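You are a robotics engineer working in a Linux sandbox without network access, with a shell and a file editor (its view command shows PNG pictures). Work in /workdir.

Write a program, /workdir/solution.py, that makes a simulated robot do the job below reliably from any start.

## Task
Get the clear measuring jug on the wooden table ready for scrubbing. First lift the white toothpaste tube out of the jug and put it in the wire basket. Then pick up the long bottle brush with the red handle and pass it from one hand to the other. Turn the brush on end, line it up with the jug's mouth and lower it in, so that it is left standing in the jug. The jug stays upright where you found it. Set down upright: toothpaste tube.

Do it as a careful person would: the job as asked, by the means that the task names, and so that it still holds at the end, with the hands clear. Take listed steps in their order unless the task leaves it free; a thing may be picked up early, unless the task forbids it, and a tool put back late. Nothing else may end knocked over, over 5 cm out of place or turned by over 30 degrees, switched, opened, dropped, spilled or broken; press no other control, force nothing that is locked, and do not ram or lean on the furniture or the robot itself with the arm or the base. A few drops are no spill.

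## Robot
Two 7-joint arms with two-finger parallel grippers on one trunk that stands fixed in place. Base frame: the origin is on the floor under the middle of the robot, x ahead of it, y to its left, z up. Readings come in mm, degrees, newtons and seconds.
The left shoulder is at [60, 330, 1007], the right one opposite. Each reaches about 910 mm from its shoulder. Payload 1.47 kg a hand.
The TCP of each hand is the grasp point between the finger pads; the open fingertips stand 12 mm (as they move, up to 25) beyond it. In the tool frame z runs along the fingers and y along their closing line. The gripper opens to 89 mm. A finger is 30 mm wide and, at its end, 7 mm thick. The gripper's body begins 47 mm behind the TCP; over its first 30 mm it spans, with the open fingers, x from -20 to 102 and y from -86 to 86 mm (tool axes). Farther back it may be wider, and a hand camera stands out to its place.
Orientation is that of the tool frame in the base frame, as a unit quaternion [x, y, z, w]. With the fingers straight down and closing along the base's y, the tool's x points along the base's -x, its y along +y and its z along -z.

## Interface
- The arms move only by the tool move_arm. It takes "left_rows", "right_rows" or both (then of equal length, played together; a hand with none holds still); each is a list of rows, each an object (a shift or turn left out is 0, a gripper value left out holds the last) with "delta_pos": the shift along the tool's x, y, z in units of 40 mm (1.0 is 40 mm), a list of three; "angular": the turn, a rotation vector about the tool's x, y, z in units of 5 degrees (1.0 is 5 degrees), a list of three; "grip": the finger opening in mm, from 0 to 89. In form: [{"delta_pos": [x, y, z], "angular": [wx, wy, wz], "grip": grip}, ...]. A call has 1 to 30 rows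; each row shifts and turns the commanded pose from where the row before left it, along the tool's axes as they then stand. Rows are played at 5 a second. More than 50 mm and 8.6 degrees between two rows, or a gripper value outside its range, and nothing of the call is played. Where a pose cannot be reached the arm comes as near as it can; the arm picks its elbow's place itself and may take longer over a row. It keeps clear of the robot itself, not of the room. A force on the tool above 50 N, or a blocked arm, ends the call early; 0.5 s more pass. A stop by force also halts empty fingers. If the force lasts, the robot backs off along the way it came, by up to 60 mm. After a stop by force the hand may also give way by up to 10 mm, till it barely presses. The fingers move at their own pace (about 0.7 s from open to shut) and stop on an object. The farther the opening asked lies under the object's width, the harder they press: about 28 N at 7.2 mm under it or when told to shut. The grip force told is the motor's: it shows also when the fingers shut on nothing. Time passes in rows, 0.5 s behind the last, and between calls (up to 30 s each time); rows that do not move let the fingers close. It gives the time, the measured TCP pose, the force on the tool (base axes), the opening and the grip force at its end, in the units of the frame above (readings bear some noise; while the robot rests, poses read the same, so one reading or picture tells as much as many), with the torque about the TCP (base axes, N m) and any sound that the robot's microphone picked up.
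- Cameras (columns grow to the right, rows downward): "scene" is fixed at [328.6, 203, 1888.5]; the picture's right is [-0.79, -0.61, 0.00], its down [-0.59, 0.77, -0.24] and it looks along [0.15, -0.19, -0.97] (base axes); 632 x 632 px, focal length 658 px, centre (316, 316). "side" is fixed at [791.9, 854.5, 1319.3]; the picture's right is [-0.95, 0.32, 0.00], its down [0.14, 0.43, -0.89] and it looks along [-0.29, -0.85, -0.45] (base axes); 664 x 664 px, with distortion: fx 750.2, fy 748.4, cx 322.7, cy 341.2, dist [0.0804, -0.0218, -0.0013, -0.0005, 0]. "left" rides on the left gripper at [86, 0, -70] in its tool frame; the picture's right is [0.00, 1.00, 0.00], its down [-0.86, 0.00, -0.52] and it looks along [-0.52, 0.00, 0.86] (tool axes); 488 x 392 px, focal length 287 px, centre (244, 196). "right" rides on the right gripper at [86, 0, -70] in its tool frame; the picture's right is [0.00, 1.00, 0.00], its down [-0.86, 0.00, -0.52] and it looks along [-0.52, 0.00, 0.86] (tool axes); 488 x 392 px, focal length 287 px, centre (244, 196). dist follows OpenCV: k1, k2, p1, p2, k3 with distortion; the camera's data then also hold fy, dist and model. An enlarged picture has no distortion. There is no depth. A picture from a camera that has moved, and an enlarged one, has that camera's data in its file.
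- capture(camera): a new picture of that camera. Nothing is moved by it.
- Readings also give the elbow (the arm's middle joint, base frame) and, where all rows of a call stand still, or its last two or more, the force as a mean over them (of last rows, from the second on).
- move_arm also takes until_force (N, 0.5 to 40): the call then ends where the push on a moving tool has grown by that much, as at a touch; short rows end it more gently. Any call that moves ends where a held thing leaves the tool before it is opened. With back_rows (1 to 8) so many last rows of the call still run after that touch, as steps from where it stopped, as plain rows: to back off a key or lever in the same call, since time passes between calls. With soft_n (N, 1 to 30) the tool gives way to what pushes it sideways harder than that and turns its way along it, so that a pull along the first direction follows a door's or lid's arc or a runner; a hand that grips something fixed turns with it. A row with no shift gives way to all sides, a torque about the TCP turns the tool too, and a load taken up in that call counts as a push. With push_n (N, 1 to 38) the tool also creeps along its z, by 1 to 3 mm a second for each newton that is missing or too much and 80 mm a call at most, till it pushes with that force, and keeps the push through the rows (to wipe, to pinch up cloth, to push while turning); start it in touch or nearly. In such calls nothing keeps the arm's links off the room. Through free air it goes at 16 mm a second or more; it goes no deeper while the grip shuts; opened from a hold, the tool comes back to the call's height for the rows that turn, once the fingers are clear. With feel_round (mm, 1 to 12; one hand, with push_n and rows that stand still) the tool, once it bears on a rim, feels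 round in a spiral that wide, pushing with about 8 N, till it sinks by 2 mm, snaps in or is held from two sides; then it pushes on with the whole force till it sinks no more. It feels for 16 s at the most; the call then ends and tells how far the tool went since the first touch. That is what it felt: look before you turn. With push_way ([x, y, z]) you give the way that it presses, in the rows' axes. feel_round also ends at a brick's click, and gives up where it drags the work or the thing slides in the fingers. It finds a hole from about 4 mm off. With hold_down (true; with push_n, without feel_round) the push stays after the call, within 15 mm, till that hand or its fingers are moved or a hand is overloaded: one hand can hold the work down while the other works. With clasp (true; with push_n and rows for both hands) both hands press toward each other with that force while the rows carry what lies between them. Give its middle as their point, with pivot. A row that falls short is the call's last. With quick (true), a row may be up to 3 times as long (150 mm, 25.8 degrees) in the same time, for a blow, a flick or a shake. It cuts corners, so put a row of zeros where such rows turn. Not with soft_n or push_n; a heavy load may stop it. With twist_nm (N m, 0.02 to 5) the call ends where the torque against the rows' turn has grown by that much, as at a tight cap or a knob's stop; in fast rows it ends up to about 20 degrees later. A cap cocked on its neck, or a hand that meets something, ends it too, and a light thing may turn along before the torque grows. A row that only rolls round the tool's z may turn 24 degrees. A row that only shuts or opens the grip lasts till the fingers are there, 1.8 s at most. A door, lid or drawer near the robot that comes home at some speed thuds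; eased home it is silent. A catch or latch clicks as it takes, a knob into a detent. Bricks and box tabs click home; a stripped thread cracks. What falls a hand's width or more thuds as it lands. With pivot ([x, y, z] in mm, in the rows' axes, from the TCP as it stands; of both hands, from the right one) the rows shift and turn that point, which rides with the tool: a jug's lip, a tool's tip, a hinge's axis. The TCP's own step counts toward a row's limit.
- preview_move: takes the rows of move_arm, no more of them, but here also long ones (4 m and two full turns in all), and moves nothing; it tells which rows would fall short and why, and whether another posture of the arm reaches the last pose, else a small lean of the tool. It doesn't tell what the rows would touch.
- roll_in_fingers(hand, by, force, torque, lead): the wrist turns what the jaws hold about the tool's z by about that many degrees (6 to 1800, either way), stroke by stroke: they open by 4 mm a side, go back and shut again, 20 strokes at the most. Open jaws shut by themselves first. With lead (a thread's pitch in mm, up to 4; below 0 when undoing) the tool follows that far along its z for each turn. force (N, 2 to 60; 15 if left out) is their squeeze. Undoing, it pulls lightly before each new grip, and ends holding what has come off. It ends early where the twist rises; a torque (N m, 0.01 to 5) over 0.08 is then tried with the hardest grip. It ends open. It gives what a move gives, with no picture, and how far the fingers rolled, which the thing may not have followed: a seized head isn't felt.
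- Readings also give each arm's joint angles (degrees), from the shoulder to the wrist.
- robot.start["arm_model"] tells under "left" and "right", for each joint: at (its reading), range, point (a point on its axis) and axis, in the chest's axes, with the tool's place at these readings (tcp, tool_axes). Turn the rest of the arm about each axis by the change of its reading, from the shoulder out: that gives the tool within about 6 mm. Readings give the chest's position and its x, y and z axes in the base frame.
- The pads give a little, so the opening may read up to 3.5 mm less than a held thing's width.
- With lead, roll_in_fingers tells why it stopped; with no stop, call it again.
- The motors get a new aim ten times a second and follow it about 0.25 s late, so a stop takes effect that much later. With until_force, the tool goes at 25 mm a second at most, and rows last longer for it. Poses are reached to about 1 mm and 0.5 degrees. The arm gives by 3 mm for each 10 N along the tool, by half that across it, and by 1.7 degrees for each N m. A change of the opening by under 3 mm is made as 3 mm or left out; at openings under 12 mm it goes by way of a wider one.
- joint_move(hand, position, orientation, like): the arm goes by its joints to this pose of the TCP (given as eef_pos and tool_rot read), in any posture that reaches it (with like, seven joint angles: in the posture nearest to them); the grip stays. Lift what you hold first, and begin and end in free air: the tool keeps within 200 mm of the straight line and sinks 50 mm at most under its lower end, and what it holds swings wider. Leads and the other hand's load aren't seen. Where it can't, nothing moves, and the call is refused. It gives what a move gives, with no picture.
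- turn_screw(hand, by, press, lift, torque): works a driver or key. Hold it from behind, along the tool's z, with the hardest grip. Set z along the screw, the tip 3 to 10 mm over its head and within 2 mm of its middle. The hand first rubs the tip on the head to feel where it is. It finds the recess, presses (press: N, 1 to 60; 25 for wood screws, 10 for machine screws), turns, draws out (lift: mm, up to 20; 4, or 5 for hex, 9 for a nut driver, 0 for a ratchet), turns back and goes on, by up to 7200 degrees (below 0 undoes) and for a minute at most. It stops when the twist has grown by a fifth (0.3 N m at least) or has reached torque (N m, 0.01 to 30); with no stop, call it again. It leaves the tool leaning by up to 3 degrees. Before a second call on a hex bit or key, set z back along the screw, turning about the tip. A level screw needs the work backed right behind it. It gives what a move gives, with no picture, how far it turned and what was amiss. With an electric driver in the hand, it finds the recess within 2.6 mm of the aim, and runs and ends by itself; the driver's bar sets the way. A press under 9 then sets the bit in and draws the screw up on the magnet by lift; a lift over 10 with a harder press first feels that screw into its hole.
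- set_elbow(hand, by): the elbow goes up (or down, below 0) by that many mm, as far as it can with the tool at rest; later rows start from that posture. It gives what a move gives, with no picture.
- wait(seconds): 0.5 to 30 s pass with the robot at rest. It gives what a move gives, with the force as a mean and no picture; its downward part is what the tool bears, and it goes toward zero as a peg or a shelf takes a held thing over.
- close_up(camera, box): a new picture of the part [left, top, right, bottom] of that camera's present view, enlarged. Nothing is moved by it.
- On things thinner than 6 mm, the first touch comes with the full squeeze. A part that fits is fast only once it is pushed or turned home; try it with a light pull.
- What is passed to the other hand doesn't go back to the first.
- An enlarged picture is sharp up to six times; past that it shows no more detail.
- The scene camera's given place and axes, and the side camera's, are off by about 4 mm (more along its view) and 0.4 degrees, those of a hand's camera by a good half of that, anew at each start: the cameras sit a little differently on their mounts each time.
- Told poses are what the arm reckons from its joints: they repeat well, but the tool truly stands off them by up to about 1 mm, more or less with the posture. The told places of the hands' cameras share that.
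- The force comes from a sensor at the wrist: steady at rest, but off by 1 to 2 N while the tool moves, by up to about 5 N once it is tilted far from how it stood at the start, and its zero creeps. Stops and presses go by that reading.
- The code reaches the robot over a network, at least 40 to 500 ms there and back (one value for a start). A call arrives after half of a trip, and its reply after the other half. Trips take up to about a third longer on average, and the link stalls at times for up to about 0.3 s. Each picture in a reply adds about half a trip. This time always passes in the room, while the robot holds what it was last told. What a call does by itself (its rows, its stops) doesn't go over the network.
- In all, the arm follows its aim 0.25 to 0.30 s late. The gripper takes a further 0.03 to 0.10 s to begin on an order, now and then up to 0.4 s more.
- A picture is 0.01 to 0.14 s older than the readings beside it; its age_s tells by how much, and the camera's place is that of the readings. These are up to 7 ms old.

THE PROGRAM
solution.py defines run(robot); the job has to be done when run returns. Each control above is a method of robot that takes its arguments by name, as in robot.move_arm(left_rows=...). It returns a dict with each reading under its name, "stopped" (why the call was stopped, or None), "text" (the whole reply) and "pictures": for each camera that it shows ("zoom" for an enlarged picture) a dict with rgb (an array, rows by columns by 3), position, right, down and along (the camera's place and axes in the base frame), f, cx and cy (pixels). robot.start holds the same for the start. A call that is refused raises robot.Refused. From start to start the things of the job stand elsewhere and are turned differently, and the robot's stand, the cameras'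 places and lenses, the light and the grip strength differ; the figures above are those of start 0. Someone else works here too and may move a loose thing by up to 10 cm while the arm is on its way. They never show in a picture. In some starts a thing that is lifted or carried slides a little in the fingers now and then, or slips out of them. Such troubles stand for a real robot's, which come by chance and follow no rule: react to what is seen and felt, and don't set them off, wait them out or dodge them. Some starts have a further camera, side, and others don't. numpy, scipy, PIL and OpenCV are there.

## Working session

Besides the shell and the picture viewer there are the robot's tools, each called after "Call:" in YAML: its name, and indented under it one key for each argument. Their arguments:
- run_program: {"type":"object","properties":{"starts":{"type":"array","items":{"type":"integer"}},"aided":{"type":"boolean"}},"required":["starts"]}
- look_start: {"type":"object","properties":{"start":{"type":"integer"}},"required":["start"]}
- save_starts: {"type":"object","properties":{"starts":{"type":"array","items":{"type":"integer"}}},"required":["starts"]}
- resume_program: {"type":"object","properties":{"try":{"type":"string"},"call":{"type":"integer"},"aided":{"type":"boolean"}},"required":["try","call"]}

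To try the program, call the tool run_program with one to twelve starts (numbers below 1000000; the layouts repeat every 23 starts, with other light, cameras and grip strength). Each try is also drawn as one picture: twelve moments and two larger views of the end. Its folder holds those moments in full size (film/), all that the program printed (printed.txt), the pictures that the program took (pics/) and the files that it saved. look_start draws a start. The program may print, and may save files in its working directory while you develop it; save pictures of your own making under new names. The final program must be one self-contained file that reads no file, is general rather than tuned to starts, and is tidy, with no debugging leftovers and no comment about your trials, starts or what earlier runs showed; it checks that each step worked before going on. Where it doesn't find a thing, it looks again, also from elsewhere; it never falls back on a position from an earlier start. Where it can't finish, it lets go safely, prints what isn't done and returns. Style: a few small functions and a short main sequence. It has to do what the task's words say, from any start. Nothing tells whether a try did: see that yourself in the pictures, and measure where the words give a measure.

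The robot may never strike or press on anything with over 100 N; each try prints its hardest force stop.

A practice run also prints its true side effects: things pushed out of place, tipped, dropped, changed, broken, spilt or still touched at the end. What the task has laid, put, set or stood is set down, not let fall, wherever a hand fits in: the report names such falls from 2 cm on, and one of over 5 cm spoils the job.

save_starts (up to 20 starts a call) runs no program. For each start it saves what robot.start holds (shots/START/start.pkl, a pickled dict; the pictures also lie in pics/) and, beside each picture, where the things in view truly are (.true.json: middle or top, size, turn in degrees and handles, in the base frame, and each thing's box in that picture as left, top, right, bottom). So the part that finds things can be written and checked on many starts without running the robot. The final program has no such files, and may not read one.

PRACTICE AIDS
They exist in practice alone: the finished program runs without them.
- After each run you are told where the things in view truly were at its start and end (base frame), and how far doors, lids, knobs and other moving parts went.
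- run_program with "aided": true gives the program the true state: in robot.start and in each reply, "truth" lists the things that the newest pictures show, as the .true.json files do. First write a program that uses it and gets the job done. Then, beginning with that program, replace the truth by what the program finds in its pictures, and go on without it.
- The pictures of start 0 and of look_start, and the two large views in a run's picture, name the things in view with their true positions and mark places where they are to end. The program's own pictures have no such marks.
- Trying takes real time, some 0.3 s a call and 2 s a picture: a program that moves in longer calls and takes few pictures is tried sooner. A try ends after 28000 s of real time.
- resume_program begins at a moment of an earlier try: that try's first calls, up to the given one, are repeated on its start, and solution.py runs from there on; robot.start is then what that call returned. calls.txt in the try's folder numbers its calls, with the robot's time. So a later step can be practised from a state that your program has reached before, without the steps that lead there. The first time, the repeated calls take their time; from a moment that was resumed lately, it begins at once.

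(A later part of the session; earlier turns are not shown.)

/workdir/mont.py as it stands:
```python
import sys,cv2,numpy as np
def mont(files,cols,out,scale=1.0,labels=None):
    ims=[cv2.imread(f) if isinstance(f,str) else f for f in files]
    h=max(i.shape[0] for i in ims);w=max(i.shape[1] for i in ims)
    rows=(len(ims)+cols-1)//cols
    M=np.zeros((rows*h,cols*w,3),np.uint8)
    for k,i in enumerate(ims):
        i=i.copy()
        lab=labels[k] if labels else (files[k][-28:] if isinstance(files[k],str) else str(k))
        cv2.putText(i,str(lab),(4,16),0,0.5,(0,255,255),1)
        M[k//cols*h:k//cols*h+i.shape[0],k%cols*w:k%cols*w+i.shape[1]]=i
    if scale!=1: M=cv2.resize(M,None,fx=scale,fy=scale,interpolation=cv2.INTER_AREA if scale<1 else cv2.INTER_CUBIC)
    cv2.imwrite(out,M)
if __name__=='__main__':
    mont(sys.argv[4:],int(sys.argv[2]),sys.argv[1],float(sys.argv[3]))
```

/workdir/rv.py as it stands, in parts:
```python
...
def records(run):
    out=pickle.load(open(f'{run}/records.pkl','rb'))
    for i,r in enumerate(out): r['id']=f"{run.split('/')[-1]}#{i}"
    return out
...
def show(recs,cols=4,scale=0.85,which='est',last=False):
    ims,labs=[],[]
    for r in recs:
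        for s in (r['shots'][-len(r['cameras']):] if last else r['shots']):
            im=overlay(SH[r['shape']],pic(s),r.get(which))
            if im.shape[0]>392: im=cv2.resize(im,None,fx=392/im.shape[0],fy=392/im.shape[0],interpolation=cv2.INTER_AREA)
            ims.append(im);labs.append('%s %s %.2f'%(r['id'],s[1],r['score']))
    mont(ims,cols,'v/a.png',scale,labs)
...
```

```bash
cd /workdir && cat dev/z_dev.py rv.py util.py; ls runs
```

```text
# ================================================================ DEV HOOKS
import pickle, sys, time, traceback
np.set_printoptions(precision=1, suppress=True, linewidth=250)
LOG = open('log.txt', 'w')
def log(*a): print(*a, file=LOG, flush=True)
TRUTH, RECORDS, FRESH, SHOTS, CELL = {}, [], set(), [], []
class Spy:
    def __init__(s, robot): s.r = robot; s.start = robot.start; s.Refused = robot.Refused; s.note(robot.start); s.t = 0
    def note(s, r):
        for t in r.get('truth') or []: TRUTH[t['name']] = t; FRESH.add(t['name'])
    def __getattr__(s, name):
        def f(**a):
            try: r = getattr(s.r, name)(**a)
            except s.Refused as e:
                print('REFUSED', name, a.get('hand'), np.array(a.get('position', 0)), e); log('REFUSED', name, a, e); raise
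            s.t = r.get('time_s', s.t)
            if name in ('capture', 'close_up'):
                s.note(r); SHOTS.append((name, a['camera'], list(r['pictures'].values())[0]))
            return r
        return f
_call = Arm.call
def call(self, control, **args):
    try: return _call(self, control, **args)
    finally:
        r = self.readings
        log(control, self.side, 't', r['time_s'], self.read('eef_pos'), 'F', self.read('ft_force'), 'op', self.read('opening'), self.read('finger_force'), 'q', self.read('joint angles').round().astype(int), 'out %.0f' % self.forward(self.read('joint angles'))[1], (r['stopped'] or '')[:90],
            [l[:140] for l in r.get('text', '').split('\n') if ': [' not in l and not l.startswith(('time_s', 'left_', 'right_', 'stopped'))] or '')
Arm.call = call
def true_pose(shape):
    Rz = lambda a: frame(UP, heading(a))
    if shape is TUBE: t = TRUTH['toothpaste tube']; return Pose(at(t['centre'], t['centre'][2] - 82.5), Rz(t['yaw'] + 90)), t['tilt'], 'toothpaste tube'
    if shape is JUG: t = TRUTH['measuring jug']; return Pose(at(np.array(t['centre']) - 15 * heading(t['yaw']), 750), np.eye(3)), t['tilt'], 'measuring jug'
    if shape is BASKET: t = TRUTH['basket']; return Pose(at(t['top'], 750), Rz(t['yaw'])), 0, 'basket'
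    b = TRUTH['bottle brush']; h = np.array(b['handles'][0]); d = unit(np.array(b['centre']) - h)
    if h[2] < 775: d = at(unit(at(d, 0)), 0.079)
    return Pose(h, frame(np.cross(d, [0.3, 0.9, 0.3]), d) if abs(d[2]) > 0.9 else frame(UP - d[2] * unit(d), d)), 0, 'bottle brush'
_spot, _fit, SCORES = spot, fit, []
def fit(*a):
    r = _fit(*a); SCORES.append(r); return r
def spot(robot, shape, cameras, guess, span, axes=np.eye(3)):
    SHOTS.clear(); SCORES.clear(); FRESH.clear()
    if EXTRA and not np.array_equal(axes, np.eye(3)): robot.capture(camera='left' if cameras[0] == 'right' else 'right')
    if EXTRA and shape is TUBE and span[2]: robot.capture(camera='right')
    if EXTRA and (shape is BASKET or shape is JUG) and cameras[0] != 'scene': robot.capture(camera='scene')
    pose = _spot(robot, shape, cameras, guess, span, axes)
    est, score = SCORES[-1]
    msg = 'SPOT %s %s t %.0f rough %.2f fine %.2f %s p %s x %s' % (shape.name, '+'.join(cameras), robot.t, SCORES[0][1], score, 'ok' if pose else 'NONE', est.p, est.R[:, 0] * 100)
    true = None
    try: true, tilt, key = true_pose(shape)
    except KeyError: pass
    if true:
        err = est.p - true.p; c = est.R[:, 0] @ true.R[:, 0]
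        ang = np.degrees(np.arccos(np.clip(c if shape is BRUSH else abs(c), -1, 1)))
        msg += ' err %s %.0fdeg%s' % (err, ang, '' if key in FRESH else ' (stale)')
        wrong = np.linalg.norm(err) > (25 if 'scene' in cameras or shape is BASKET else 12) or ang > 15
        if pose and wrong: print('WRONG', msg)
        if HELP and key in FRESH and (wrong or not pose) and tilt < 8:
            msg += ' HELPED'; pose = true
            if shape is not BRUSH and not wrong: pose = est
    log(msg)
    RECORDS.append(dict(shape=shape.name, cameras=list(cameras), guess=tuple(guess), span=span, axes=axes, est=tuple(est), score=score, t=robot.t,
                        true=true and tuple(true), fresh=bool(true) and key in FRESH, truth=dict(TRUTH),
                        shots=[(n, c, {k: (cv2.imencode('.png', v)[1] if k == 'rgb' else v) for k, v in p.items()}) for n, c, p in SHOTS]))
    return pose
HELP = EXTRA = False
_run = run
def run(robot):
    try: _run(Spy(robot))
    except Exception: print('CRASH', traceback.format_exc()[-700:])
    pickle.dump(RECORDS, open('records.pkl', 'wb'))
import sys,time,pickle,glob
exec(open('dev/a_geom.py').read()+open('dev/c_see.py').read())
from mont import mont
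np.set_printoptions(precision=1,suppress=True,linewidth=200)
SH={s.name:s for s in (TUBE,JUG,BASKET,BRUSH)}
def records(run):
    out=pickle.load(open(f'{run}/records.pkl','rb'))
    for i,r in enumerate(out): r['id']=f"{run.split('/')[-1]}#{i}"
    return out
def pic(shot):
    p=dict(shot[2]);p['rgb']=cv2.imdecode(p['rgb'],1)
    for k in ('position','right','down','along'): p[k]=np.array(p[k],float)
    return p
def overlay(shape,picture,pose,scale=1,im=None):
    if im is None: im=cv2.resize(picture['rgb'][:,:,::-1].copy(),None,fx=scale,fy=scale,interpolation=cv2.INTER_CUBIC)
    if pose is None: return im
    p,R=pose;sight=p-picture['position'];V=lens(picture)@np.column_stack([R,unit(np.cross(R@shape.axis,sight)),np.cross(R@shape.axis,unit(np.cross(R@shape.axis,sight))),sight])
    for g in shape.marks:
        u=g.inner@V.T
        for a in u[u[:,2]>1]: cv2.circle(im,tuple(int(round(v)) for v in np.clip((a[:2]/a[2]+0.5)*scale-0.5,-99,9999)),1,(0,255,0),-1)
    return im
def show(recs,cols=4,scale=0.85,which='est',last=False):
    ims,labs=[],[]
    for r in recs:
        for s in (r['shots'][-len(r['cameras']):] if last else r['shots']):
            im=overlay(SH[r['shape']],pic(s),r.get(which))
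            if im.shape[0]>392: im=cv2.resize(im,None,fx=392/im.shape[0],fy=392/im.shape[0],interpolation=cv2.INTER_AREA)
            ims.append(im);labs.append('%s %s %.2f'%(r['id'],s[1],r['score']))
    mont(ims,cols,'v/a.png',scale,labs)
if __name__=='__main__':
    R=records(sys.argv[1]);show([R[int(i)] for i in sys.argv[2:]])
import numpy as np,cv2,json,pickle,glob
from mont import mont
def loadpic(path):
    c=json.load(open(path.replace('.png','.json')))
    c={k:(np.array(v) if isinstance(v,list) else v) for k,v in c.items()}
    c['rgb']=cv2.imread(path)[:,:,::-1].copy();return c
def start(s): return pickle.load(open(f'/workdir/shots/{s}/start.pkl','rb'))
def truth(s):
    T={}
    for f in glob.glob(f'/workdir/shots/{s}/pics/*.true.json'):
        for t in json.load(open(f))['things']: T[t['name']]=t
    return T
def project(cam,P):
    d=np.asarray(P,float)-cam['position'];z=d@cam['along']
    x=d@cam['right']/z;y=d@cam['down']/z
    if 'dist' in cam:
        k1,k2,p1,p2,k3=cam['dist'];r=x*x+y*y;s=1+r*(k1+r*(k2+r*k3))
        x,y=x*s+2*p1*x*y+p2*(r+2*x*x),y*s+p1*(r+2*y*y)+2*p2*x*y
    return np.stack([cam['cx']+cam['f']*x,cam['cy']+cam.get('fy',cam['f'])*y],-1)
def ray(cam,u,v):
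    d=cam['along']+cam['right']*(u-cam['cx'])/cam['f']+cam['down']*(v-cam['cy'])/cam.get('fy',cam['f']);return d/np.linalg.norm(d)
def onz(cam,u,v,z):
    d=ray(cam,u,v);return cam['position']+d*(z-cam['position'][2])/d[2]
def ortho(cam,z,x0,x1,y0,y1,res):
    X,Y=np.meshgrid(np.arange(x1,x0,-res),np.arange(y1,y0,-res),indexing='ij')
    u=project(cam,np.stack([X,Y,0*X+z],-1)).astype(np.float32)-0.5
    return cv2.remap(cam['rgb'],u[...,0],u[...,1],cv2.INTER_LINEAR)
003_start0
004_start1
005_start0
006_start0
007_start0
007_start1
008_start1
009_start1
010_start1
010_start11
010_start16
010_start8
011_start0
011_start1
011_start2
011_start3
011_start4
011_start5
012_start4
013_start4
014_start4
015_start0
015_start16
015_start2
015_start4
016_start5
017_start0
017_start1
017_start10
017_start2
017_start3
017_start6
017_start7
017_start9
```

```bash
cd /workdir && cut -c1-260 runs/017_start0/log.txt; cat runs/017_start0/printed.txt
```

```text
joint_move left t 2.8 [ 470.3  350.4 1110.3] F [-0.1  0.  -0.2] op 88.8 0.2 q [  -6  -38  -18  152   78   51 -109] out 132  
joint_move right t 6.5 [ 520.3 -250.4 1249.8] F [0.2 0.2 0.2] op 88.8 0.2 q [ -6 -19  13  99   3  71   2] out 122  
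SPOT basket right t 6 rough 0.98 fine 0.98 ok p [ 507.  -285.1  750. ] x [ 9.8 99.5  0. ] err [1.  2.9 0. ] 0deg
SPOT toothpaste tube left t 6 rough 0.92 fine 0.95 ok p [731.2 131.5 754. ] x [100.   -2.3   0. ] err [1.2 0.5 0.5] 1deg
joint_move right t 10.9 [640.7 134.  992.7] F [0.2 0.5 0.4] op 88.8 0.1 q [ 48  33  -2  84 -65  40  92] out -37  
move_arm right t 11.9 [640.8 133.8 992.7] F [0.3 0.6 0.3] op 71.9 0.1 q [ 48  33  -2  84 -65  40  92] out -38  
SPOT toothpaste tube right t 12 rough 0.92 fine 0.91 ok p [731.6 133.2 754. ] x [100.    1.1   0. ] err [1.6 2.2 0.5] 1deg
move_arm right t 14.0 [703.1 133.3 943.9] F [0.  0.7 0.3] op 71.9 0.1 q [ 43  46  -3  72 -65  34  88] out -47  
SPOT toothpaste tube right t 14 rough 0.84 fine 0.84 ok p [731.3 133.2 754. ] x [100.   -0.6   0. ] err [1.3 2.2 0.5] 0deg
move_arm right t 17.2 [731.5 132.8 904.6] F [-0.2  0.6  0.4] op 71.9 0.1 q [ 42  54  -4  64 -64  33  88] out -57  
move_arm right t 18.8 [731.6 132.9 904.2] F [0.1 0.2 2.6] op 55.1 17.0 q [ 42  54  -4  63 -64  33  88] out -58  
move_arm right t 21.4 [ 716.5  122.4 1091.3] F [ 1.1  0.7 -0.8] op 55.1 16.6 q [ 22  35  18  74 -46  23  43] out 26  
SPOT toothpaste tube left t 21 rough 0.42 fine 0.50 ok p [709.2 129.8 926.5] x [96.5 25.2  6.9] err [ -5.8   9.8 -15. ] 10deg HELPED
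joint_move right t 24.4 [ 524.4 -267.4 1091.8] F [ 0.4  0.9 -1.1] op 55.1 16.4 q [ -2 -32  14 152  30   5 -23] out 121  
SPOT basket right t 24 rough 0.42 fine 0.42 ok p [ 510.3 -283.8  750. ] x [11.4 99.3  0. ] err [4.3 4.2 0. ] 1deg
move_arm right t 27.1 [ 525.1 -267.5  949.4] F [0.3 0.6 0.8] op 48.8 0.0 q [ 40 -10 -28 163  13 -30 -13] out 161 stopped in row 6 (right hand): the held thing left the tool; the commanded pose is now the 
move_arm right t 28.1 [ 525.1 -267.5  949.4] F [0.3 0.7 0.9] op 68.6 0.0 q [ 40 -10 -28 163  13 -30 -13] out 161  
move_arm right t 29.3 [ 524.5 -267.2 1000.2] F [0.2 0.5 0.7] op 68.6 0.0 q [ 25 -20  -8 160  33 -18 -28] out 163  
move_arm left t 30.1 [ 470.3  349.9 1110.4] F [ 0.1  0.2 -0.1] op 88.8 0.1 q [  -6  -38  -18  152   78   51 -109] out 133  
joint_move left t 31.3 [ 470.1  350.  1110.2] F [ 0.  -0.1  0.1] op 88.8 0.1 q [ -19  -37   -9  151   82   58 -110] out 166  
joint_move right t 33.9 [ 519.9 -250.5 1250.3] F [0.2 0.5 0.6] op 68.6 0.1 q [ -6 -19  12  99   3  71   2] out 124  
SPOT basket right t 34 rough 0.86 fine 0.87 ok p [ 508.  -286.4  750. ] x [10.5 99.4  0. ] err [2.  1.6 0. ] 0deg
SPOT toothpaste tube left t 34 rough 0.47 fine 0.51 ok p [ 507.9 -158.5  754. ] x [ 88.3 -47.    0. ] err [-13.1 111.5  -0.5] 36deg HELPED
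joint_move right t 38.9 [ 473.2 -155.  1110.3] F [1.  1.1 1.2] op 68.6 0.1 q [ -8 -21   6 159 -52 -50 127] out 126  
move_arm right t 39.9 [ 473.5 -154.7 1109.8] F [1.1 1.2 0.7] op 54.8 0.0 q [ -8 -21   6 159 -52 -50 127] out 126  
joint_move left t 42.8 [ 480.3  259.8 1200.2] F [-0.1  0.1 -0.1] op 88.8 0.1 q [-14 -41  17 130  17  47  -8] out 190  
SPOT jug left t 43 rough 0.55 fine 0.56 ok p [730.  132.6 750. ] x [100.   0.   0.] err [0.  1.6 0. ] 0deg
SPOT brush left t 43 rough 0.88 fine 0.95 ok p [603.5 160.9 762. ] x [-24.8  96.6   7.8] err [ 0.5 -0.1 -1. ] 1deg
joint_move left t 47.6 [582.3 243.5 967.1] F [-0.1 -0.4  0.2] op 88.8 0.0 q [  8  12   1 103   0  66 114] out 156  
move_arm left t 48.8 [581.8 243.  967.1] F [ 0.1 -0.1  0.1] op 34.0 0.0 q [  8  11   1 103   0  66 114] out 156  
SPOT brush left t 49 rough 0.77 fine 0.77 ok p [604.4 159.  762. ] x [-24.7  96.6   7.8] err [ 1.4 -2.  -1. ] 0deg
move_arm left t 51.3 [584.4 240.8 827.3] F [0.2 0.  0.4] op 34.0 0.1 q [  9  22   1 113   0  46 114] out 164  
SPOT brush left t 51 rough 0.71 fine 0.71 ok p [605.6 154.9 762. ] x [-24.2  96.7   7.8] err [ 2.6 -6.1 -1. ] 0deg
move_arm left t 54.8 [585.4 237.4 776.9] F [-0.2  0.1  0. ] op 34.0 0.1 q [ 10  28   0 114   0  39 114] out 169  
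move_arm left t 56.0 [585.2 237.4 776.6] F [-0.3 -0.1  0.1] op 3.3 24.5 q [ 10  28   0 114   0  39 114] out 169  
move_arm left t 58.4 [584.8 237.4 986.7] F [ 0.2  0.5 -0.8] op 3.3 25.1 q [ 10  11   0 100   0  69 114] out 158  
joint_move left t 59.8 [ 562.3  166.3 1028.1] F [-0.5 -0.3 -0.5] op 3.3 24.3 q [ 10  23   2  77  14  95 122] out 167  
joint_move right t 61.9 [ 503.8   13.8 1040.4] F [1.5 1.2 0.6] op 54.8 0.2 q [ 35   8   6 147   8 -54  89] out 61  
SPOT brush right t 62 rough 0.79 fine 0.77 ok p [ 584.9   97.7 1021.5] x [-33.8  94.1   0.6] err [-2.1  6.7  0.5] 5deg
move_arm right t 63.6 [ 548.3   60.3 1031.2] F [1.4 1.2 0.6] op 54.8 0.1 q [ 36  18   7 134  10 -52  86] out 29  
move_arm right t 65.0 [ 586.8   86.6 1022.1] F [1.3 1.3 0.9] op 54.8 0.1 q [ 36  26   6 123  10 -49  85] out 9  
move_arm right t 66.2 [ 586.6   87.  1022.3] F [1.6 1.2 0.6] op 19.1 28.5 q [ 36  26   7 123  10 -49  85] out 9  
move_arm left t 67.4 [ 562.2  166.6 1028. ] F [0.1 0.  0. ] op 44.9 0.1 q [ 10  22   2  77  13  95 122] out 167  
move_arm left t 68.8 [ 579.4  177.8 1083.7] F [ 0.2 -0.1 -0.3] op 44.9 0.0 q [  8  29   2  58  14 108 123] out 168  
joint_move left t 73.1 [ 429.3  469.9 1199.6] F [ 0.   0.1 -0.2] op 44.9 0.0 q [-12 -36 -17 123  21  65 -53] out 143  
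joint_move right t 75.3 [ 677.9   -1.3 1231.2] F [ 1.3  0.9 -0.2] op 18.8 28.6 q [ -4  14  25  99 -55 -16 139] out 120  
joint_move right t 78.8 [ 678.4   -1.  1230.9] F [0.8 1.  0. ] op 17.2 27.3 q [ 11  11  10  98 -59  -7  56] out 104  
joint_move right t 80.3 [ 728.   131.2 1221.1] F [1.1 1.1 0.1] op 17.2 27.4 q [ 26  34   9  71 -26   1  21] out 27  
move_arm left t 81.5 [ 429.6  469.9 1199.7] F [-0.1  0.  -0.1] op 88.8 0.1 q [-12 -36 -17 123  21  65 -53] out 142  
joint_move left t 83.8 [ 609.4  396.1 1139.9] F [ 0.1  0.1 -0.3] op 88.8 0.1 q [ -35   17    0  104   89  101 -122] out 47  
SPOT jug left t 84 rough 0.61 fine 0.69 ok p [729.7 133.3 750. ] x [100.   0.   0.] err [-0.3  2.3  0. ] 0deg
SPOT brush left t 84 rough 0.64 fine 0.63 ok p [ 730.   132.5 1210.9] x [   0.3    0.5 -100. ] err [ 1.   2.5 -3.1] 5deg
wait right t 86.1 [ 728.4  131.5 1220.6] F [1.5 1.3 0. ] op 17.2 28.4 q [ 26  34   9  71 -26   1  21] out 26  
move_arm right t 92.7 [ 728.8  131.1 1102.1] F [1.3 1.4 0.1] op 17.2 27.8 q [ 39  39 -12  82 -22 -17  27] out -5  
move_arm right t 97.2 [ 728.3  132.1 1035.2] F [1.7 1.3 1. ] op 17.2 27.9 q [ 44  45 -18  85 -16 -26  26] out -30 stopped in row 20 (right hand): the force on the tool changed by as much as was asked; the 
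wait right t 98.3 [ 728.4  132.1 1035.1] F [1.7 1.4 0.7] op 17.2 27.8 q [ 44  45 -18  85 -16 -25  26] out -30  
move_arm right t 99.5 [ 728.5  131.8 1034.9] F [1.6 1.4 0.5] op 70.3 0.0 q [ 44  45 -18  85 -16 -26  26] out -30  
move_arm right t 102.3 [ 640.7   70.6 1062.9] F [1.5 1.2 0.3] op 70.3 0.0 q [ 53  25 -25 115 -11 -34  18] out 7  
SPOT brush left+right t 102 rough 0.78 fine 0.81 ok p [ 728.6  133.7 1027.8] x [   0.1    0.9 -100. ] err [-0.4  2.7 -1.2] 4deg
WRONG SPOT toothpaste tube left t 21 rough 0.42 fine 0.50 ok p [709.2 129.8 926.5] x [96.5 25.2  6.9] err [ -5.8   9.8 -15. ] 10deg
move_tube: the toothpaste tube slipped out of the right hand
WRONG SPOT toothpaste tube left t 34 rough 0.47 fine 0.51 ok p [ 507.9 -158.5  754. ] x [ 88.3 -47.    0. ] err [-13.1 111.5  -0.5] 36deg
Done.
```

```bash
cd /workdir && cut -c1-330 runs/017_start2/log.txt | head -45; cat runs/017_start2/printed.txt
```

```text
joint_move left t 2.8 [ 469.6  349.9 1110.1] F [ 0.   0.6 -0.2] op 88.8 0.0 q [ -10  -38  -15  152   79   53 -109] out 142  
joint_move right t 6.6 [ 520.2 -249.8 1249.7] F [0.1 0.7 0.9] op 88.8 0.1 q [ -7 -19  13  99   3  71   2] out 122  
SPOT basket right t 7 rough 1.00 fine 1.00 ok p [ 534.2 -223.8  750. ] x [98.8 15.4  0. ] err [-1.8 -1.8  0. ] 0deg
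SPOT toothpaste tube left t 7 rough 0.88 fine 0.94 ok p [726.5 119.4 754. ] x [99.9 -5.3  0. ] err [-3.5  0.4  0.5] 3deg
joint_move right t 12.4 [636.3 124.2 991.8] F [0.1 1.5 2.4] op 88.8 0.0 q [ 47  32  -1  86 -67  42  94] out -34  
move_arm right t 13.6 [636.3 124.  991.6] F [0.1 1.5 2.1] op 72.0 0.0 q [ 47  32  -1  86 -67  42  94] out -33  
SPOT toothpaste tube right t 14 rough 0.90 fine 0.90 ok p [730.5 116.3 754. ] x [100.   -0.8   0. ] err [ 0.5 -2.7  0.5] 0deg
move_arm right t 16.2 [701.5 117.6 944.3] F [0.  2.  2.3] op 72.0 0.1 q [ 42  43  -2  75 -67  34  90] out -39  
SPOT toothpaste tube right t 16 rough 0.80 fine 0.82 ok p [730.3 116.8 754. ] x [100.   -0.3   0. ] err [ 0.3 -2.2  0.5] 0deg
move_arm right t 20.2 [731.6 115.5 903.9] F [0.3 1.4 2.6] op 72.0 0.0 q [ 40  52  -3  68 -67  32  90] out -47  
move_arm right t 22.0 [731.7 115.6 904.7] F [0.1 1.7 2.3] op 55.2 16.1 q [ 40  52  -3  68 -67  31  90] out -46  
move_arm right t 24.8 [ 714.5  106.3 1090.3] F [-0.7  1.   0.4] op 55.2 16.6 q [ 21  33  17  78 -48  21  45] out 36  
SPOT toothpaste tube left t 25 rough 0.40 fine 0.49 NONE p [701.  122.9 928.9] x [96.1 26.1  8.7] err [-12.   14.9 -12.6] 9deg HELPED
joint_move right t 29.1 [ 551.4 -206.5 1092.3] F [-0.3  1.2  0.7] op 55.2 17.0 q [  2 -23  16 145  31   3 -24] out 124  
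SPOT basket right t 29 rough 0.45 fine 0.45 ok p [ 581.9 -267.6  750. ] x [ 14. -99.   0.] err [ 45.9 -45.6   0. ] 89deg HELPED
move_arm right t 32.4 [ 552.6 -205.4  948.8] F [-0.3  1.3  0.6] op 55.2 16.8 q [ 52  -2 -37 156   3 -29  -3] out 133  
wait right t 33.7 [ 552.9 -205.7  949.1] F [-0.1  1.2  0.6] op 55.2 16.3 q [ 52  -3 -37 156   3 -29  -4] out 134  
move_arm right t 35.1 [ 552.8 -206.   932.7] F [-0.1  1.3  2.3] op 48.8 0.0 q [ 51   2 -38 156  -3 -32   3] out 119 stopped in row 5 (right hand): the held thing left the tool; the commanded pose is now the 
move_arm right t 36.3 [ 552.5 -205.8  932.2] F [-0.3  1.   2.1] op 68.8 0.1 q [ 51   2 -38 156  -3 -32   3] out 119  
move_arm right t 37.7 [ 552.3 -205.8 1001.2] F [-0.3  0.9  2.3] op 68.8 0.1 q [ 42 -12 -20 152  29 -18 -27] out 156  
move_arm left t 38.7 [ 469.9  349.9 1109.9] F [-0.3  0.6  0. ] op 88.8 0.0 q [ -10  -38  -15  152   79   53 -109] out 142  
joint_move left t 40.0 [ 469.9  349.9 1110. ] F [ 0.1  0.5 -0.1] op 88.8 0.1 q [ -19  -37   -8  151   82   58 -110] out 168  
joint_move right t 42.9 [ 519.2 -250.6 1250. ] F [0.1 0.6 1. ] op 68.8 0.1 q [ -6 -19  13  99   3  71   2] out 123  
SPOT basket right t 43 rough 1.00 fine 1.00 ok p [ 536.3 -224.1  750. ] x [98.6 16.6  0. ] err [ 0.3 -2.1  0. ] 1deg
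SPOT toothpaste tube left t 43 rough 0.62 fine 0.64 ok p [ 540.5 -152.2  754. ] x [ 17.9 -98.4   0. ] err [ 5.5 15.8 -1.5] 83deg
joint_move right t 49.5 [ 473.  -154.4 1110. ] F [-2.   1.2  2.4] op 68.8 0.1 q [ -8 -22   6 160 -52 -50 127] out 126  
move_arm right t 50.6 [ 473.3 -154.5 1109.9] F [-2.   1.   2.6] op 54.8 0.1 q [ -8 -21   6 159 -52 -49 127] out 127  
joint_move left t 53.7 [ 480.2  259.6 1200.8] F [0.  0.4 0. ] op 88.8 0.1 q [-14 -41  17 130  16  48  -8] out 191  
SPOT jug left t 54 rough 0.51 fine 0.53 ok p [728.1 118.5 750. ] x [100.   0.   0.] err [-1.9 -0.5  0. ] 0deg
SPOT brush left t 54 rough 0.88 fine 0.95 ok p [493.6  45.4 762. ] x [15.1 98.5  7.8] err [-2.4  0.4 -1. ] 1deg
joint_move left t 59.9 [505.9 128.6 966.8] F [0.  0.1 0.2] op 88.8 0.1 q [ 17   4   8 112   0  64 106] out 159  
move_arm left t 61.3 [506.1 128.9 966.8] F [0.1 0.3 0.1] op 34.0 0.1 q [ 17   4   8 112   0  64 106] out 159  
SPOT brush left t 61 rough 0.75 fine 0.75 ok p [494.5  43.9 762. ] x [15.  98.6  7.8] err [-1.5 -1.1 -1. ] 1deg
move_arm left t 64.2 [508.  128.  827.5] F [0.4 0.3 0.5] op 34.0 0.1 q [ 21  15   3 122  -1  42 106] out 181  
SPOT brush left t 64 rough 0.71 fine 0.71 ok p [494.4  43.9 762. ] x [15.1 98.5  7.8] err [-1.6 -1.1 -1. ] 0deg
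move_arm left t 68.2 [506.1 128.6 776.3] F [0.1 0.3 0.1] op 34.0 0.0 q [ 22  21   3 124  -2  35 107] out 192  
move_arm left t 69.5 [506.9 128.6 776.4] F [-0.1  0.2  0.1] op 3.2 24.7 q [ 22  22   3 124  -2  35 107] out 192  
move_arm left t 72.1 [505.2 127.7 986.2] F [ 0.   0.1 -0.5] op 3.2 24.9 q [ 21   3   3 110  -1  67 106] out 159  
joint_move left t 73.8 [ 561.8  167.7 1027.3] F [ 0.1  0.2 -0.4] op 3.2 24.5 q [ 13  23  -2  76  15  96 121] out 173  
joint_move right t 76.0 [ 503.6   14.9 1041. ] F [-2.   0.9  2.5] op 54.8 0.0 q [ 37   8   4 147   7 -54  89] out 61  
SPOT brush right t 76 rough 0.74 fine 0.74 ok p [ 587.8   87.2 1019. ] x [-33.4  94.2   2. ] err [-1.2  1.2 -2. ] 4deg
move_arm right t 78.3 [ 551.2   48.8 1027.7] F [-2.2  0.8  2.6] op 54.8 0.0 q [ 36  18   5 135   8 -53  89] out 32  
move_arm right t 80.1 [ 589.7   76.4 1019.2] F [-2.   0.8  2.5] op 54.8 0.0 q [ 36  26   5 124   7 -50  89] out 13  
move_arm right t 81.5 [ 589.7   76.  1019.6] F [-1.6  0.5  3.1] op 17.2 27.8 q [ 36  26   4 124   8 -50  88] out 12  
move_arm left t 82.8 [ 561.7  167.3 1027.2] F [-0.1  0.2  0.4] op 44.8 0.0 q [ 13  23  -2  76  14  96 121] out 173  
WRONG SPOT basket right t 29 rough 0.45 fine 0.45 ok p [ 581.9 -267.6  750. ] x [ 14. -99.   0.] err [ 45.9 -45.6   0. ] 89deg
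move_tube: the toothpaste tube slipped out of the right hand
WRONG SPOT toothpaste tube left t 43 rough 0.62 fine 0.64 ok p [ 540.5 -152.2  754. ] x [ 17.9 -98.4   0. ] err [ 5.5 15.8 -1.5] 83deg
REFUSED joint_move right [ 678.1   -1.  1231.2] it found no way there; nothing moved
Done.
```

```bash
cd /workdir && ls runs/017_start2 runs/017_start2/film; cat runs/017_start2/calls.txt | head -40; cat mont.py; grep -h SPOT runs/017_start*/log.txt runs/016*/log.txt | grep -v "^SPOT brush" | cut -c1-170 | sort | awk '{print}' 
```

```text
runs/017_start2:
calls.txt
film
film.png
log.txt
pics
printed.txt
records.pkl
solution.py

runs/017_start2/film:
00_0s.png
01_7s.png
02_20s.png
03_29s.png
04_43s.png
05_49s.png
06_60s.png
07_74s.png
08_89s.png
09_102s.png
10_113s.png
11_124s.png
1 2.8 s joint_move
2 6.6 s joint_move
3 6.8 s capture
4 7.2 s capture
5 8.0 s close_up
6 8.5 s capture
7 9.3 s close_up
8 12.4 s joint_move
9 13.6 s move_arm
10 13.8 s capture
11 14.4 s close_up
12 16.2 s move_arm
13 16.5 s capture
14 17.1 s close_up
15 20.2 s move_arm
16 22.0 s move_arm
17 24.8 s move_arm
18 25.1 s capture
19 25.5 s capture
20 26.0 s close_up
21 29.1 s joint_move
22 29.4 s capture
23 29.8 s capture
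24 32.4 s move_arm
25 33.7 s wait
26 35.1 s move_arm
27 36.3 s move_arm
28 37.7 s move_arm
29 38.7 s move_arm
30 40.0 s joint_move
31 42.9 s joint_move
32 43.2 s capture
33 43.6 s capture
34 44.2 s close_up
35 44.7 s capture
36 45.3 s close_up
37 49.5 s joint_move
38 50.6 s move_arm
39 53.7 s joint_move
40 54.0 s capture
import sys,cv2,numpy as np
def mont(files,cols,out,scale=1.0,labels=None):
    ims=[cv2.imread(f) if isinstance(f,str) else f for f in files]
    h=max(i.shape[0] for i in ims);w=max(i.shape[1] for i in ims)
    rows=(len(ims)+cols-1)//cols
    M=np.zeros((rows*h,cols*w,3),np.uint8)
    for k,i in enumerate(ims):
        i=i.copy()
        lab=labels[k] if labels else (files[k][-28:] if isinstance(files[k],str) else str(k))
        cv2.putText(i,str(lab),(4,16),0,0.5,(0,255,255),1)
        M[k//cols*h:k//cols*h+i.shape[0],k%cols*w:k%cols*w+i.shape[1]]=i
    if scale!=1: M=cv2.resize(M,None,fx=scale,fy=scale,interpolation=cv2.INTER_AREA if scale<1 else cv2.INTER_CUBIC)
    cv2.imwrite(out,M)
if __name__=='__main__':
    mont(sys.argv[4:],int(sys.argv[2]),sys.argv[1],float(sys.argv[3]))
SPOT basket right t 24 rough 0.42 fine 0.42 ok p [ 510.3 -283.8  750. ] x [11.4 99.3  0. ] err [4.3 4.2 0. ] 1deg
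SPOT basket right t 24 rough 0.42 fine 0.42 ok p [ 621.2 -319.1  750. ] x [28. 96.  0.] err [ 1.2 16.9  0. ] 1deg
SPOT basket right t 25 rough 0.40 fine 0.40 NONE p [ 634.1 -249.7  750. ] x [28.8 95.8  0. ] err [125.1 -23.7   0. ] 9deg HELPED
SPOT basket right t 25 rough 0.42 fine 0.42 ok p [ 540.3 -464.   750. ] x [97.4 22.5  0. ] err [-25.7 -44.    0. ] 90deg HELPED
SPOT basket right t 26 rough 0.40 fine 0.40 ok p [ 527.7 -165.3  750. ] x [98.6 16.9  0. ] err [-45.3  48.7   0. ] 86deg HELPED
SPOT basket right t 26 rough 0.43 fine 0.43 ok p [ 593.5 -284.6  750. ] x [44.9 89.4  0. ] err [-1.5  1.4  0. ] 1deg
SPOT basket right t 29 rough 0.45 fine 0.45 ok p [ 581.9 -267.6  750. ] x [ 14. -99.   0.] err [ 45.9 -45.6   0. ] 89deg HELPED
SPOT basket right t 30 rough 0.44 fine 0.44 ok p [ 593.  -135.2  750. ] x [96.3 26.8  0. ] err [ 20.  -21.2   0. ] 14deg HELPED
SPOT basket right t 31 rough 0.42 fine 0.42 ok p [ 586.4 -388.4  750. ] x [98.2 18.9  0. ] err [ 4.4 -8.4  0. ] 2deg
SPOT basket right t 34 rough 0.86 fine 0.87 ok p [ 508.  -286.4  750. ] x [10.5 99.4  0. ] err [2.  1.6 0. ] 0deg
SPOT basket right t 43 rough 1.00 fine 1.00 ok p [ 536.3 -224.1  750. ] x [98.6 16.6  0. ] err [ 0.3 -2.1  0. ] 1deg
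SPOT basket right t 6 rough 0.81 fine 0.84 ok p [ 566.8 -415.9  750. ] x [ 21.7 -97.6   0. ] err [0.8 4.1 0. ] 0deg
SPOT basket right t 6 rough 0.95 fine 0.94 ok p [ 509.6 -223.3  750. ] x [14.1 99.   0. ] err [0.6 2.7 0. ] 0deg
SPOT basket right t 6 rough 0.98 fine 0.98 ok p [ 507.  -285.1  750. ] x [ 9.8 99.5  0. ] err [1.  2.9 0. ] 0deg
SPOT basket right t 6 rough 1.00 fine 1.00 ok p [ 575.3 -214.6  750. ] x [ 12.4 -99.2   0. ] err [ 2.3 -0.6  0. ] 1deg
SPOT basket right t 6 rough 1.00 fine 1.00 ok p [ 618.  -332.7  750. ] x [28.7 95.8  0. ] err [-2.   3.3  0. ] 0deg
SPOT basket right t 7 rough 0.87 fine 0.88 ok p [ 585.5 -380.6  750. ] x [98.7 16.4  0. ] err [ 3.5 -0.6  0. ] 0deg
SPOT basket right t 7 rough 0.95 fine 0.93 ok p [ 571.9 -112.9  750. ] x [100.    2.1   0. ] err [-1.1  1.1  0. ] 1deg
SPOT basket right t 7 rough 1.00 fine 1.00 ok p [ 534.2 -223.8  750. ] x [98.8 15.4  0. ] err [-1.8 -1.8  0. ] 0deg
SPOT basket right t 7 rough 1.00 fine 1.00 ok p [ 596. -284.  750.] x [43.3 90.1  0. ] err [1. 2. 0.] 0deg
SPOT jug left t 101 rough 0.52 fine 0.63 ok p [730.  108.1 750. ] x [100.   0.   0.] err [0.  0.1 0. ] 0deg
SPOT jug left t 102 rough 0.58 fine 0.68 ok p [727.4 121.7 750. ] x [100.   0.   0.] err [-2.6  2.7  0. ] 0deg
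SPOT jug left t 103 rough 0.63 fine 0.67 ok p [777.   98.2 750. ] x [100.   0.   0.] err [-3.   2.2  0. ] 0deg
SPOT jug left t 106 rough 0.59 fine 0.66 ok p [777.   98.2 750. ] x [100.   0.   0.] err [-3.   2.2  0. ] 0deg
SPOT jug left t 109 rough 0.58 fine 0.68 ok p [776.8  98.2 750. ] x [100.   0.   0.] err [-3.2  2.2  0. ] 0deg
SPOT jug left t 111 rough 0.60 fine 0.69 ok p [776.9  98.2 750. ] x [100.   0.   0.] err [-3.1  2.2  0. ] 0deg
SPOT jug left t 126 rough 0.49 fine 0.54 ok p [736.7 130.2 750. ] x [100.   0.   0.] err [6.7 0.2 0. ] 0deg
SPOT jug left t 129 rough 0.47 fine 0.53 ok p [736.7 129.5 750. ] x [100.   0.   0.] err [ 6.7 -0.5  0. ] 0deg
SPOT jug left t 43 rough 0.55 fine 0.56 ok p [730.  132.6 750. ] x [100.   0.   0.] err [0.  1.6 0. ] 0deg
SPOT jug left t 44 rough 0.68 fine 0.70 ok p [678.7  -6.2 750. ] x [100.   0.   0.] err [-1.3 -1.2  0. ] 0deg
SPOT jug left t 45 rough 0.31 fine 0.32 NONE p [538.9 213.9 750. ] x [100.   0.   0.] err [-241.1  117.9    0. ] 0deg HELPED
SPOT jug left t 46 rough 0.47 fine 0.60 ok p [732.2  72.6 750. ] x [100.   0.   0.] err [ 2.2 -1.4  0. ] 0deg
SPOT jug left t 46 rough 0.48 fine 0.51 ok p [787.5  67.6 750. ] x [100.   0.   0.] err [ 7.5 -3.4  0. ] 0deg
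SPOT jug left t 48 rough 0.59 fine 0.58 ok p [733.5 134.1 750. ] x [100.   0.   0.] err [3.5 1.1 0. ] 0deg
SPOT jug left t 54 rough 0.48 fine 0.54 ok p [732.2 130.8 750. ] x [100.   0.   0.] err [2.2 0.8 0. ] 0deg
SPOT jug left t 54 rough 0.51 fine 0.53 ok p [728.1 118.5 750. ] x [100.   0.   0.] err [-1.9 -0.5  0. ] 0deg
SPOT jug left t 56 rough 0.46 fine 0.54 ok p [732.5 108.5 750. ] x [100.   0.   0.] err [2.5 0.5 0. ] 0deg
SPOT jug left t 80 rough 0.48 fine 0.55 ok p [732.  132.6 750. ] x [100.   0.   0.] err [2.  2.6 0. ] 0deg
SPOT jug left t 83 rough 0.56 fine 0.67 ok p [677.1  -5.4 750. ] x [100.   0.   0.] err [-2.9 -0.4  0. ] 0deg
SPOT jug left t 84 rough 0.61 fine 0.69 ok p [729.7 133.3 750. ] x [100.   0.   0.] err [-0.3  2.3  0. ] 0deg
SPOT jug left t 85 rough 0.56 fine 0.59 ok p [780.3  69.8 750. ] x [100.   0.   0.] err [ 0.3 -1.2  0. ] 0deg
SPOT jug left t 86 rough 0.54 fine 0.61 ok p [677.   -5.6 750. ] x [100.   0.   0.] err [-3.  -0.6  0. ] 0deg
SPOT jug left t 88 rough 0.58 fine 0.58 ok p [782.8  70.1 750. ] x [100.   0.   0.] err [ 2.8 -0.9  0. ] 0deg
SPOT jug left t 91 rough 0.48 fine 0.63 ok p [730.   71.9 750. ] x [100.   0.   0.] err [ 0.  -2.1  0. ] 0deg
SPOT jug left t 93 rough 0.48 fine 0.62 ok p [729.   71.5 750. ] x [100.   0.   0.] err [-1.  -2.5  0. ] 0deg
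SPOT jug left t 95 rough 0.60 fine 0.64 ok p [737.7 131.9 750. ] x [100.   0.   0.] err [ 7.7 -1.1  0. ] 0deg
SPOT jug left t 98 rough 0.62 fine 0.68 ok p [737.8 132.  750. ] x [100.   0.   0.] err [ 7.8 -1.   0. ] 0deg
SPOT toothpaste tube left t 21 rough 0.42 fine 0.50 ok p [709.2 129.8 926.5] x [96.5 25.2  6.9] err [ -5.8   9.8 -15. ] 10deg HELPED
SPOT toothpaste tube left t 22 rough 0.39 fine 0.42 NONE p [759.5  77.1 932.7] x [95.3 29.   9.1] err [-3.5 13.1 -9.8] 6deg HELPED
SPOT toothpaste tube left t 22 rough 0.39 fine 0.43 NONE p [712.   70.5 921.7] x [97.8 20.6  3. ] err [ -3.    3.5 -17.8] 10deg HELPED
SPOT toothpaste tube left t 22 rough 0.40 fine 0.44 NONE p [672.9 -16.6 914.1] x [98.5 16.5  6. ] err [  7.9  -3.6 -21.4] 10deg HELPED
SPOT toothpaste tube left t 23 rough 0.45 fine 0.49 NONE p [713.6 129.4 926.9] x [96.7 24.6  6.2] err [ -1.4   6.4 -14.6] 10deg HELPED
SPOT toothpaste tube left t 25 rough 0.40 fine 0.49 NONE p [701.  122.9 928.9] x [96.1 26.1  8.7] err [-12.   14.9 -12.6] 9deg HELPED
SPOT toothpaste tube left t 26 rough 0.39 fine 0.51 ok p [716.2 127.6 908.1] x [96.5 25.   7.4] err [  1.2   7.6 -33.4] 10deg HELPED
SPOT toothpaste tube left t 26 rough 0.44 fine 0.51 ok p [704.3 107.3 932.9] x [97.2 22.5  6.9] err [-10.7  12.3  -8.6] 10deg HELPED
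SPOT toothpaste tube left t 34 rough 0.47 fine 0.51 ok p [ 507.9 -158.5  754. ] x [ 88.3 -47.    0. ] err [-13.1 111.5  -0.5] 36deg HELPED
SPOT toothpaste tube left t 43 rough 0.62 fine 0.64 ok p [ 540.5 -152.2  754. ] x [ 17.9 -98.4   0. ] err [ 5.5 15.8 -1.5] 83deg
SPOT toothpaste tube left t 6 rough 0.67 fine 0.82 ok p [731.4  69.1 754. ] x [99.9 -5.4  0. ] err [ 1.4 -4.9  0.5] 3deg
SPOT toothpaste tube left t 6 rough 0.79 fine 0.86 ok p [678.5  -5.  754. ] x [99.8 -6.3  0. ] err [-1.5 -0.   0.5] 4deg
SPOT toothpaste tube left t 6 rough 0.87 fine 0.93 ok p [786.6  65.9 754. ] x [99.8 -6.7  0. ] err [ 6.6 -5.1  0.5] 4deg
SPOT toothpaste tube left t 6 rough 0.90 fine 0.92 ok p [736.6 134.4 754. ] x [100.   -2.4   0. ] err [6.6 1.4 0.5] 1deg
SPOT toothpaste tube left t 6 rough 0.92 fine 0.95 ok p [731.2 131.5 754. ] x [100.   -2.3   0. ] err [1.2 0.5 0.5] 1deg
SPOT toothpaste tube left t 7 rough 0.52 fine 0.55 ok p [538.9 244.3 754. ] x [ 89.5 -44.6   0. ] err [-241.1  148.3    0.5] 27deg HELPED
SPOT toothpaste tube left t 7 rough 0.79 fine 0.93 ok p [732.  107.5 754. ] x [99.8 -5.8  0. ] err [ 2.  -0.5  0.5] 3deg
SPOT toothpaste tube left t 7 rough 0.80 fine 0.94 ok p [737.8 128.5 754. ] x [99.8 -5.9  0. ] err [ 7.8 -1.5  0.5] 3deg
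SPOT toothpaste tube left t 7 rough 0.88 fine 0.94 ok p [726.5 119.4 754. ] x [99.9 -5.3  0. ] err [-3.5  0.4  0.5] 3deg
SPOT toothpaste tube right t 12 rough 0.86 fine 0.88 ok p [730.5 131.7 754. ] x [100.    2.7   0. ] err [ 0.5 -1.3  0.5] 2deg
SPOT toothpaste tube right t 12 rough 0.88 fine 0.88 ok p [776.8  72.7 754. ] x [100.   1.   0.] err [-3.2  1.7  0.5] 1deg
SPOT toothpaste tube right t 12 rough 0.89 fine 0.90 ok p [729.5  77.  754. ] x [100.   1.   0.] err [-0.5  3.   0.5] 1deg
SPOT toothpaste tube right t 12 rough 0.90 fine 0.91 ok p [682.3  -4.7 754. ] x [100.   -1.6   0. ] err [2.3 0.3 0.5] 1deg
SPOT toothpaste tube right t 12 rough 0.92 fine 0.91 ok p [731.6 133.2 754. ] x [100.    1.1   0. ] err [1.6 2.2 0.5] 1deg
SPOT toothpaste tube right t 13 rough 0.94 fine 0.94 ok p [781.   96.9 754. ] x [100.    1.7   0. ] err [1.  0.9 0.5] 1deg
SPOT toothpaste tube right t 14 rough 0.77 fine 0.81 ok p [681.3  -5.3 754. ] x [100.    0.5   0. ] err [ 1.3 -0.3  0.5] 0deg
SPOT toothpaste tube right t 14 rough 0.78 fine 0.80 ok p [728.8  77.2 754. ] x [100.   -0.2   0. ] err [-1.2  3.2  0.5] 0deg
SPOT toothpaste tube right t 14 rough 0.84 fine 0.84 ok p [731.3 133.2 754. ] x [100.   -0.6   0. ] err [1.3 2.2 0.5] 0deg
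SPOT toothpaste tube right t 14 rough 0.85 fine 0.85 ok p [776.6  72.  754. ] x [100.    1.1   0. ] err [-3.4  1.   0.5] 1deg
SPOT toothpaste tube right t 14 rough 0.87 fine 0.88 ok p [733.7 105.4 754. ] x [100.    1.3   0. ] err [ 3.7 -2.6  0.5] 1deg
SPOT toothpaste tube right t 14 rough 0.90 fine 0.90 ok p [730.5 116.3 754. ] x [100.   -0.8   0. ] err [ 0.5 -2.7  0.5] 0deg
SPOT toothpaste tube right t 15 rough 0.78 fine 0.80 ok p [729.4 131.7 754. ] x [100.    1.3   0. ] err [-0.6 -1.3  0.5] 1deg
SPOT toothpaste tube right t 15 rough 0.88 fine 0.89 ok p [779.8  97.  754. ] x [100.    0.6   0. ] err [-0.2  1.   0.5] 0deg
SPOT toothpaste tube right t 15 rough 0.90 fine 0.89 ok p [729.1 130.3 754. ] x [100.   1.   0.] err [-0.9  0.3  0.5] 1deg
SPOT toothpaste tube right t 16 rough 0.80 fine 0.82 ok p [730.3 116.8 754. ] x [100.   -0.3   0. ] err [ 0.3 -2.2  0.5] 0deg
SPOT toothpaste tube right t 17 rough 0.79 fine 0.81 ok p [733.4 105.6 754. ] x [100.    1.4   0. ] err [ 3.4 -2.4  0.5] 1deg
SPOT toothpaste tube right t 18 rough 0.82 fine 0.82 ok p [728.9 129.5 754. ] x [100.    1.3   0. ] err [-1.1 -0.5  0.5] 1deg
SPOT toothpaste tube right t 23 rough 0.58 fine 0.58 ok p [764.2  91.2 969.8] x [86.2 50.7  0. ] err [-1.8  4.2 27.3] 9deg HELPED
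SPOT toothpaste tube right t 36 rough 0.95 fine 0.99 ok p [ 585.6 -396.2  754. ] x [ 99.1 -13.2   0. ] err [ 1.6  1.8 -0.5] 1deg
SPOT toothpaste tube right t 37 rough 0.92 fine 0.96 ok p [ 525.2 -204.3  754. ] x [95.9 28.5  0. ] err [-0.8  2.7 -0.5] 2deg
SPOT toothpaste tube right t 37 rough 0.97 fine 0.99 ok p [ 635.  -314.7  754. ] x [100.    1.7   0. ] err [-3.   2.3 -0.5] 0deg
SPOT toothpaste tube right t 39 rough 0.96 fine 0.98 ok p [ 594.4 -196.   754. ] x [97.3 22.9  0. ] err [ 1.4 -0.  -0.5] 0deg
SPOT toothpaste tube right t 39 rough 0.97 fine 0.99 ok p [ 616.4 -264.2  754. ] x [99.6  8.9  0. ] err [ 0.4  2.8 -0.5] 2deg
SPOT toothpaste tube right t 44 rough 0.93 fine 0.95 ok p [590.4 -95.9 754. ] x [91.3 40.7  0. ] err [-0.6 -1.9 -0.5] 1deg
SPOT toothpaste tube right t 46 rough 0.97 fine 0.99 ok p [ 603.9 -362.2  754. ] x [99.6 -8.7  0. ] err [ 3.9 -1.2 -0.5] 0deg
```

```bash
cd /workdir && python3 - <<'E'
from rv import *
rs=[]
for s in (0,2):
    R=records(f'runs/017_start{s}')
    for i,r in enumerate(R): print(r['id'],r['shape'],r['cameras'],[ (a,b) for a,b,c in r['shots']], '%.2f'%r['score'])
R=records('runs/017_start2')
show([R[4],R[5],R[6],R[7]],cols=4)
E
```

```text
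017_start0#0 basket ['right'] [('capture', 'scene'), ('capture', 'right'), ('close_up', 'right')] 0.98
017_start0#1 toothpaste tube ['left'] [('capture', 'left'), ('close_up', 'left')] 0.95
017_start0#2 toothpaste tube ['right'] [('capture', 'right'), ('close_up', 'right')] 0.91
017_start0#3 toothpaste tube ['right'] [('capture', 'right'), ('close_up', 'right')] 0.84
017_start0#4 toothpaste tube ['left'] [('capture', 'right'), ('capture', 'left'), ('close_up', 'left')] 0.50
017_start0#5 basket ['right'] [('capture', 'scene'), ('capture', 'right')] 0.42
017_start0#6 basket ['right'] [('capture', 'scene'), ('capture', 'right'), ('close_up', 'right')] 0.87
017_start0#7 toothpaste tube ['left'] [('capture', 'left'), ('close_up', 'left')] 0.51
017_start0#8 jug ['left'] [('capture', 'scene'), ('capture', 'left'), ('close_up', 'left')] 0.56
017_start0#9 brush ['left'] [('capture', 'left'), ('close_up', 'left')] 0.95
017_start0#10 brush ['left'] [('capture', 'left')] 0.77
017_start0#11 brush ['left'] [('capture', 'left')] 0.71
017_start0#12 brush ['right'] [('capture', 'left'), ('capture', 'right')] 0.77
017_start0#13 jug ['left'] [('capture', 'scene'), ('capture', 'left'), ('close_up', 'left')] 0.69
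017_start0#14 brush ['left'] [('capture', 'right'), ('capture', 'left'), ('close_up', 'left')] 0.63
017_start0#15 brush ['left', 'right'] [('capture', 'left'), ('capture', 'right'), ('close_up', 'left')] 0.81
017_start2#0 basket ['right'] [('capture', 'scene'), ('capture', 'right'), ('close_up', 'right')] 1.00
017_start2#1 toothpaste tube ['left'] [('capture', 'left'), ('close_up', 'left')] 0.94
017_start2#2 toothpaste tube ['right'] [('capture', 'right'), ('close_up', 'right')] 0.90
017_start2#3 toothpaste tube ['right'] [('capture', 'right'), ('close_up', 'right')] 0.82
017_start2#4 toothpaste tube ['left'] [('capture', 'right'), ('capture', 'left'), ('close_up', 'left')] 0.49
017_start2#5 basket ['right'] [('capture', 'scene'), ('capture', 'right')] 0.45
017_start2#6 basket ['right'] [('capture', 'scene'), ('capture', 'right'), ('close_up', 'right')] 1.00
017_start2#7 toothpaste tube ['left'] [('capture', 'left'), ('close_up', 'left')] 0.64
017_start2#8 jug ['left'] [('capture', 'scene'), ('capture', 'left'), ('close_up', 'left')] 0.53
017_start2#9 brush ['left'] [('capture', 'left'), ('close_up', 'left')] 0.95
017_start2#10 brush ['left'] [('capture', 'left')] 0.75
017_start2#11 brush ['left'] [('capture', 'left')] 0.71
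017_start2#12 brush ['right'] [('capture', 'left'), ('capture', 'right')] 0.74
017_start2#13 jug ['left'] [('capture', 'scene'), ('capture', 'left'), ('close_up', 'left')] 0.68
017_start2#14 brush ['left'] [('capture', 'right'), ('capture', 'left'), ('close_up', 'left')] 0.64
017_start2#15 brush ['left', 'right'] [('capture', 'left'), ('capture', 'right'), ('close_up', 'left')] 0.76
```

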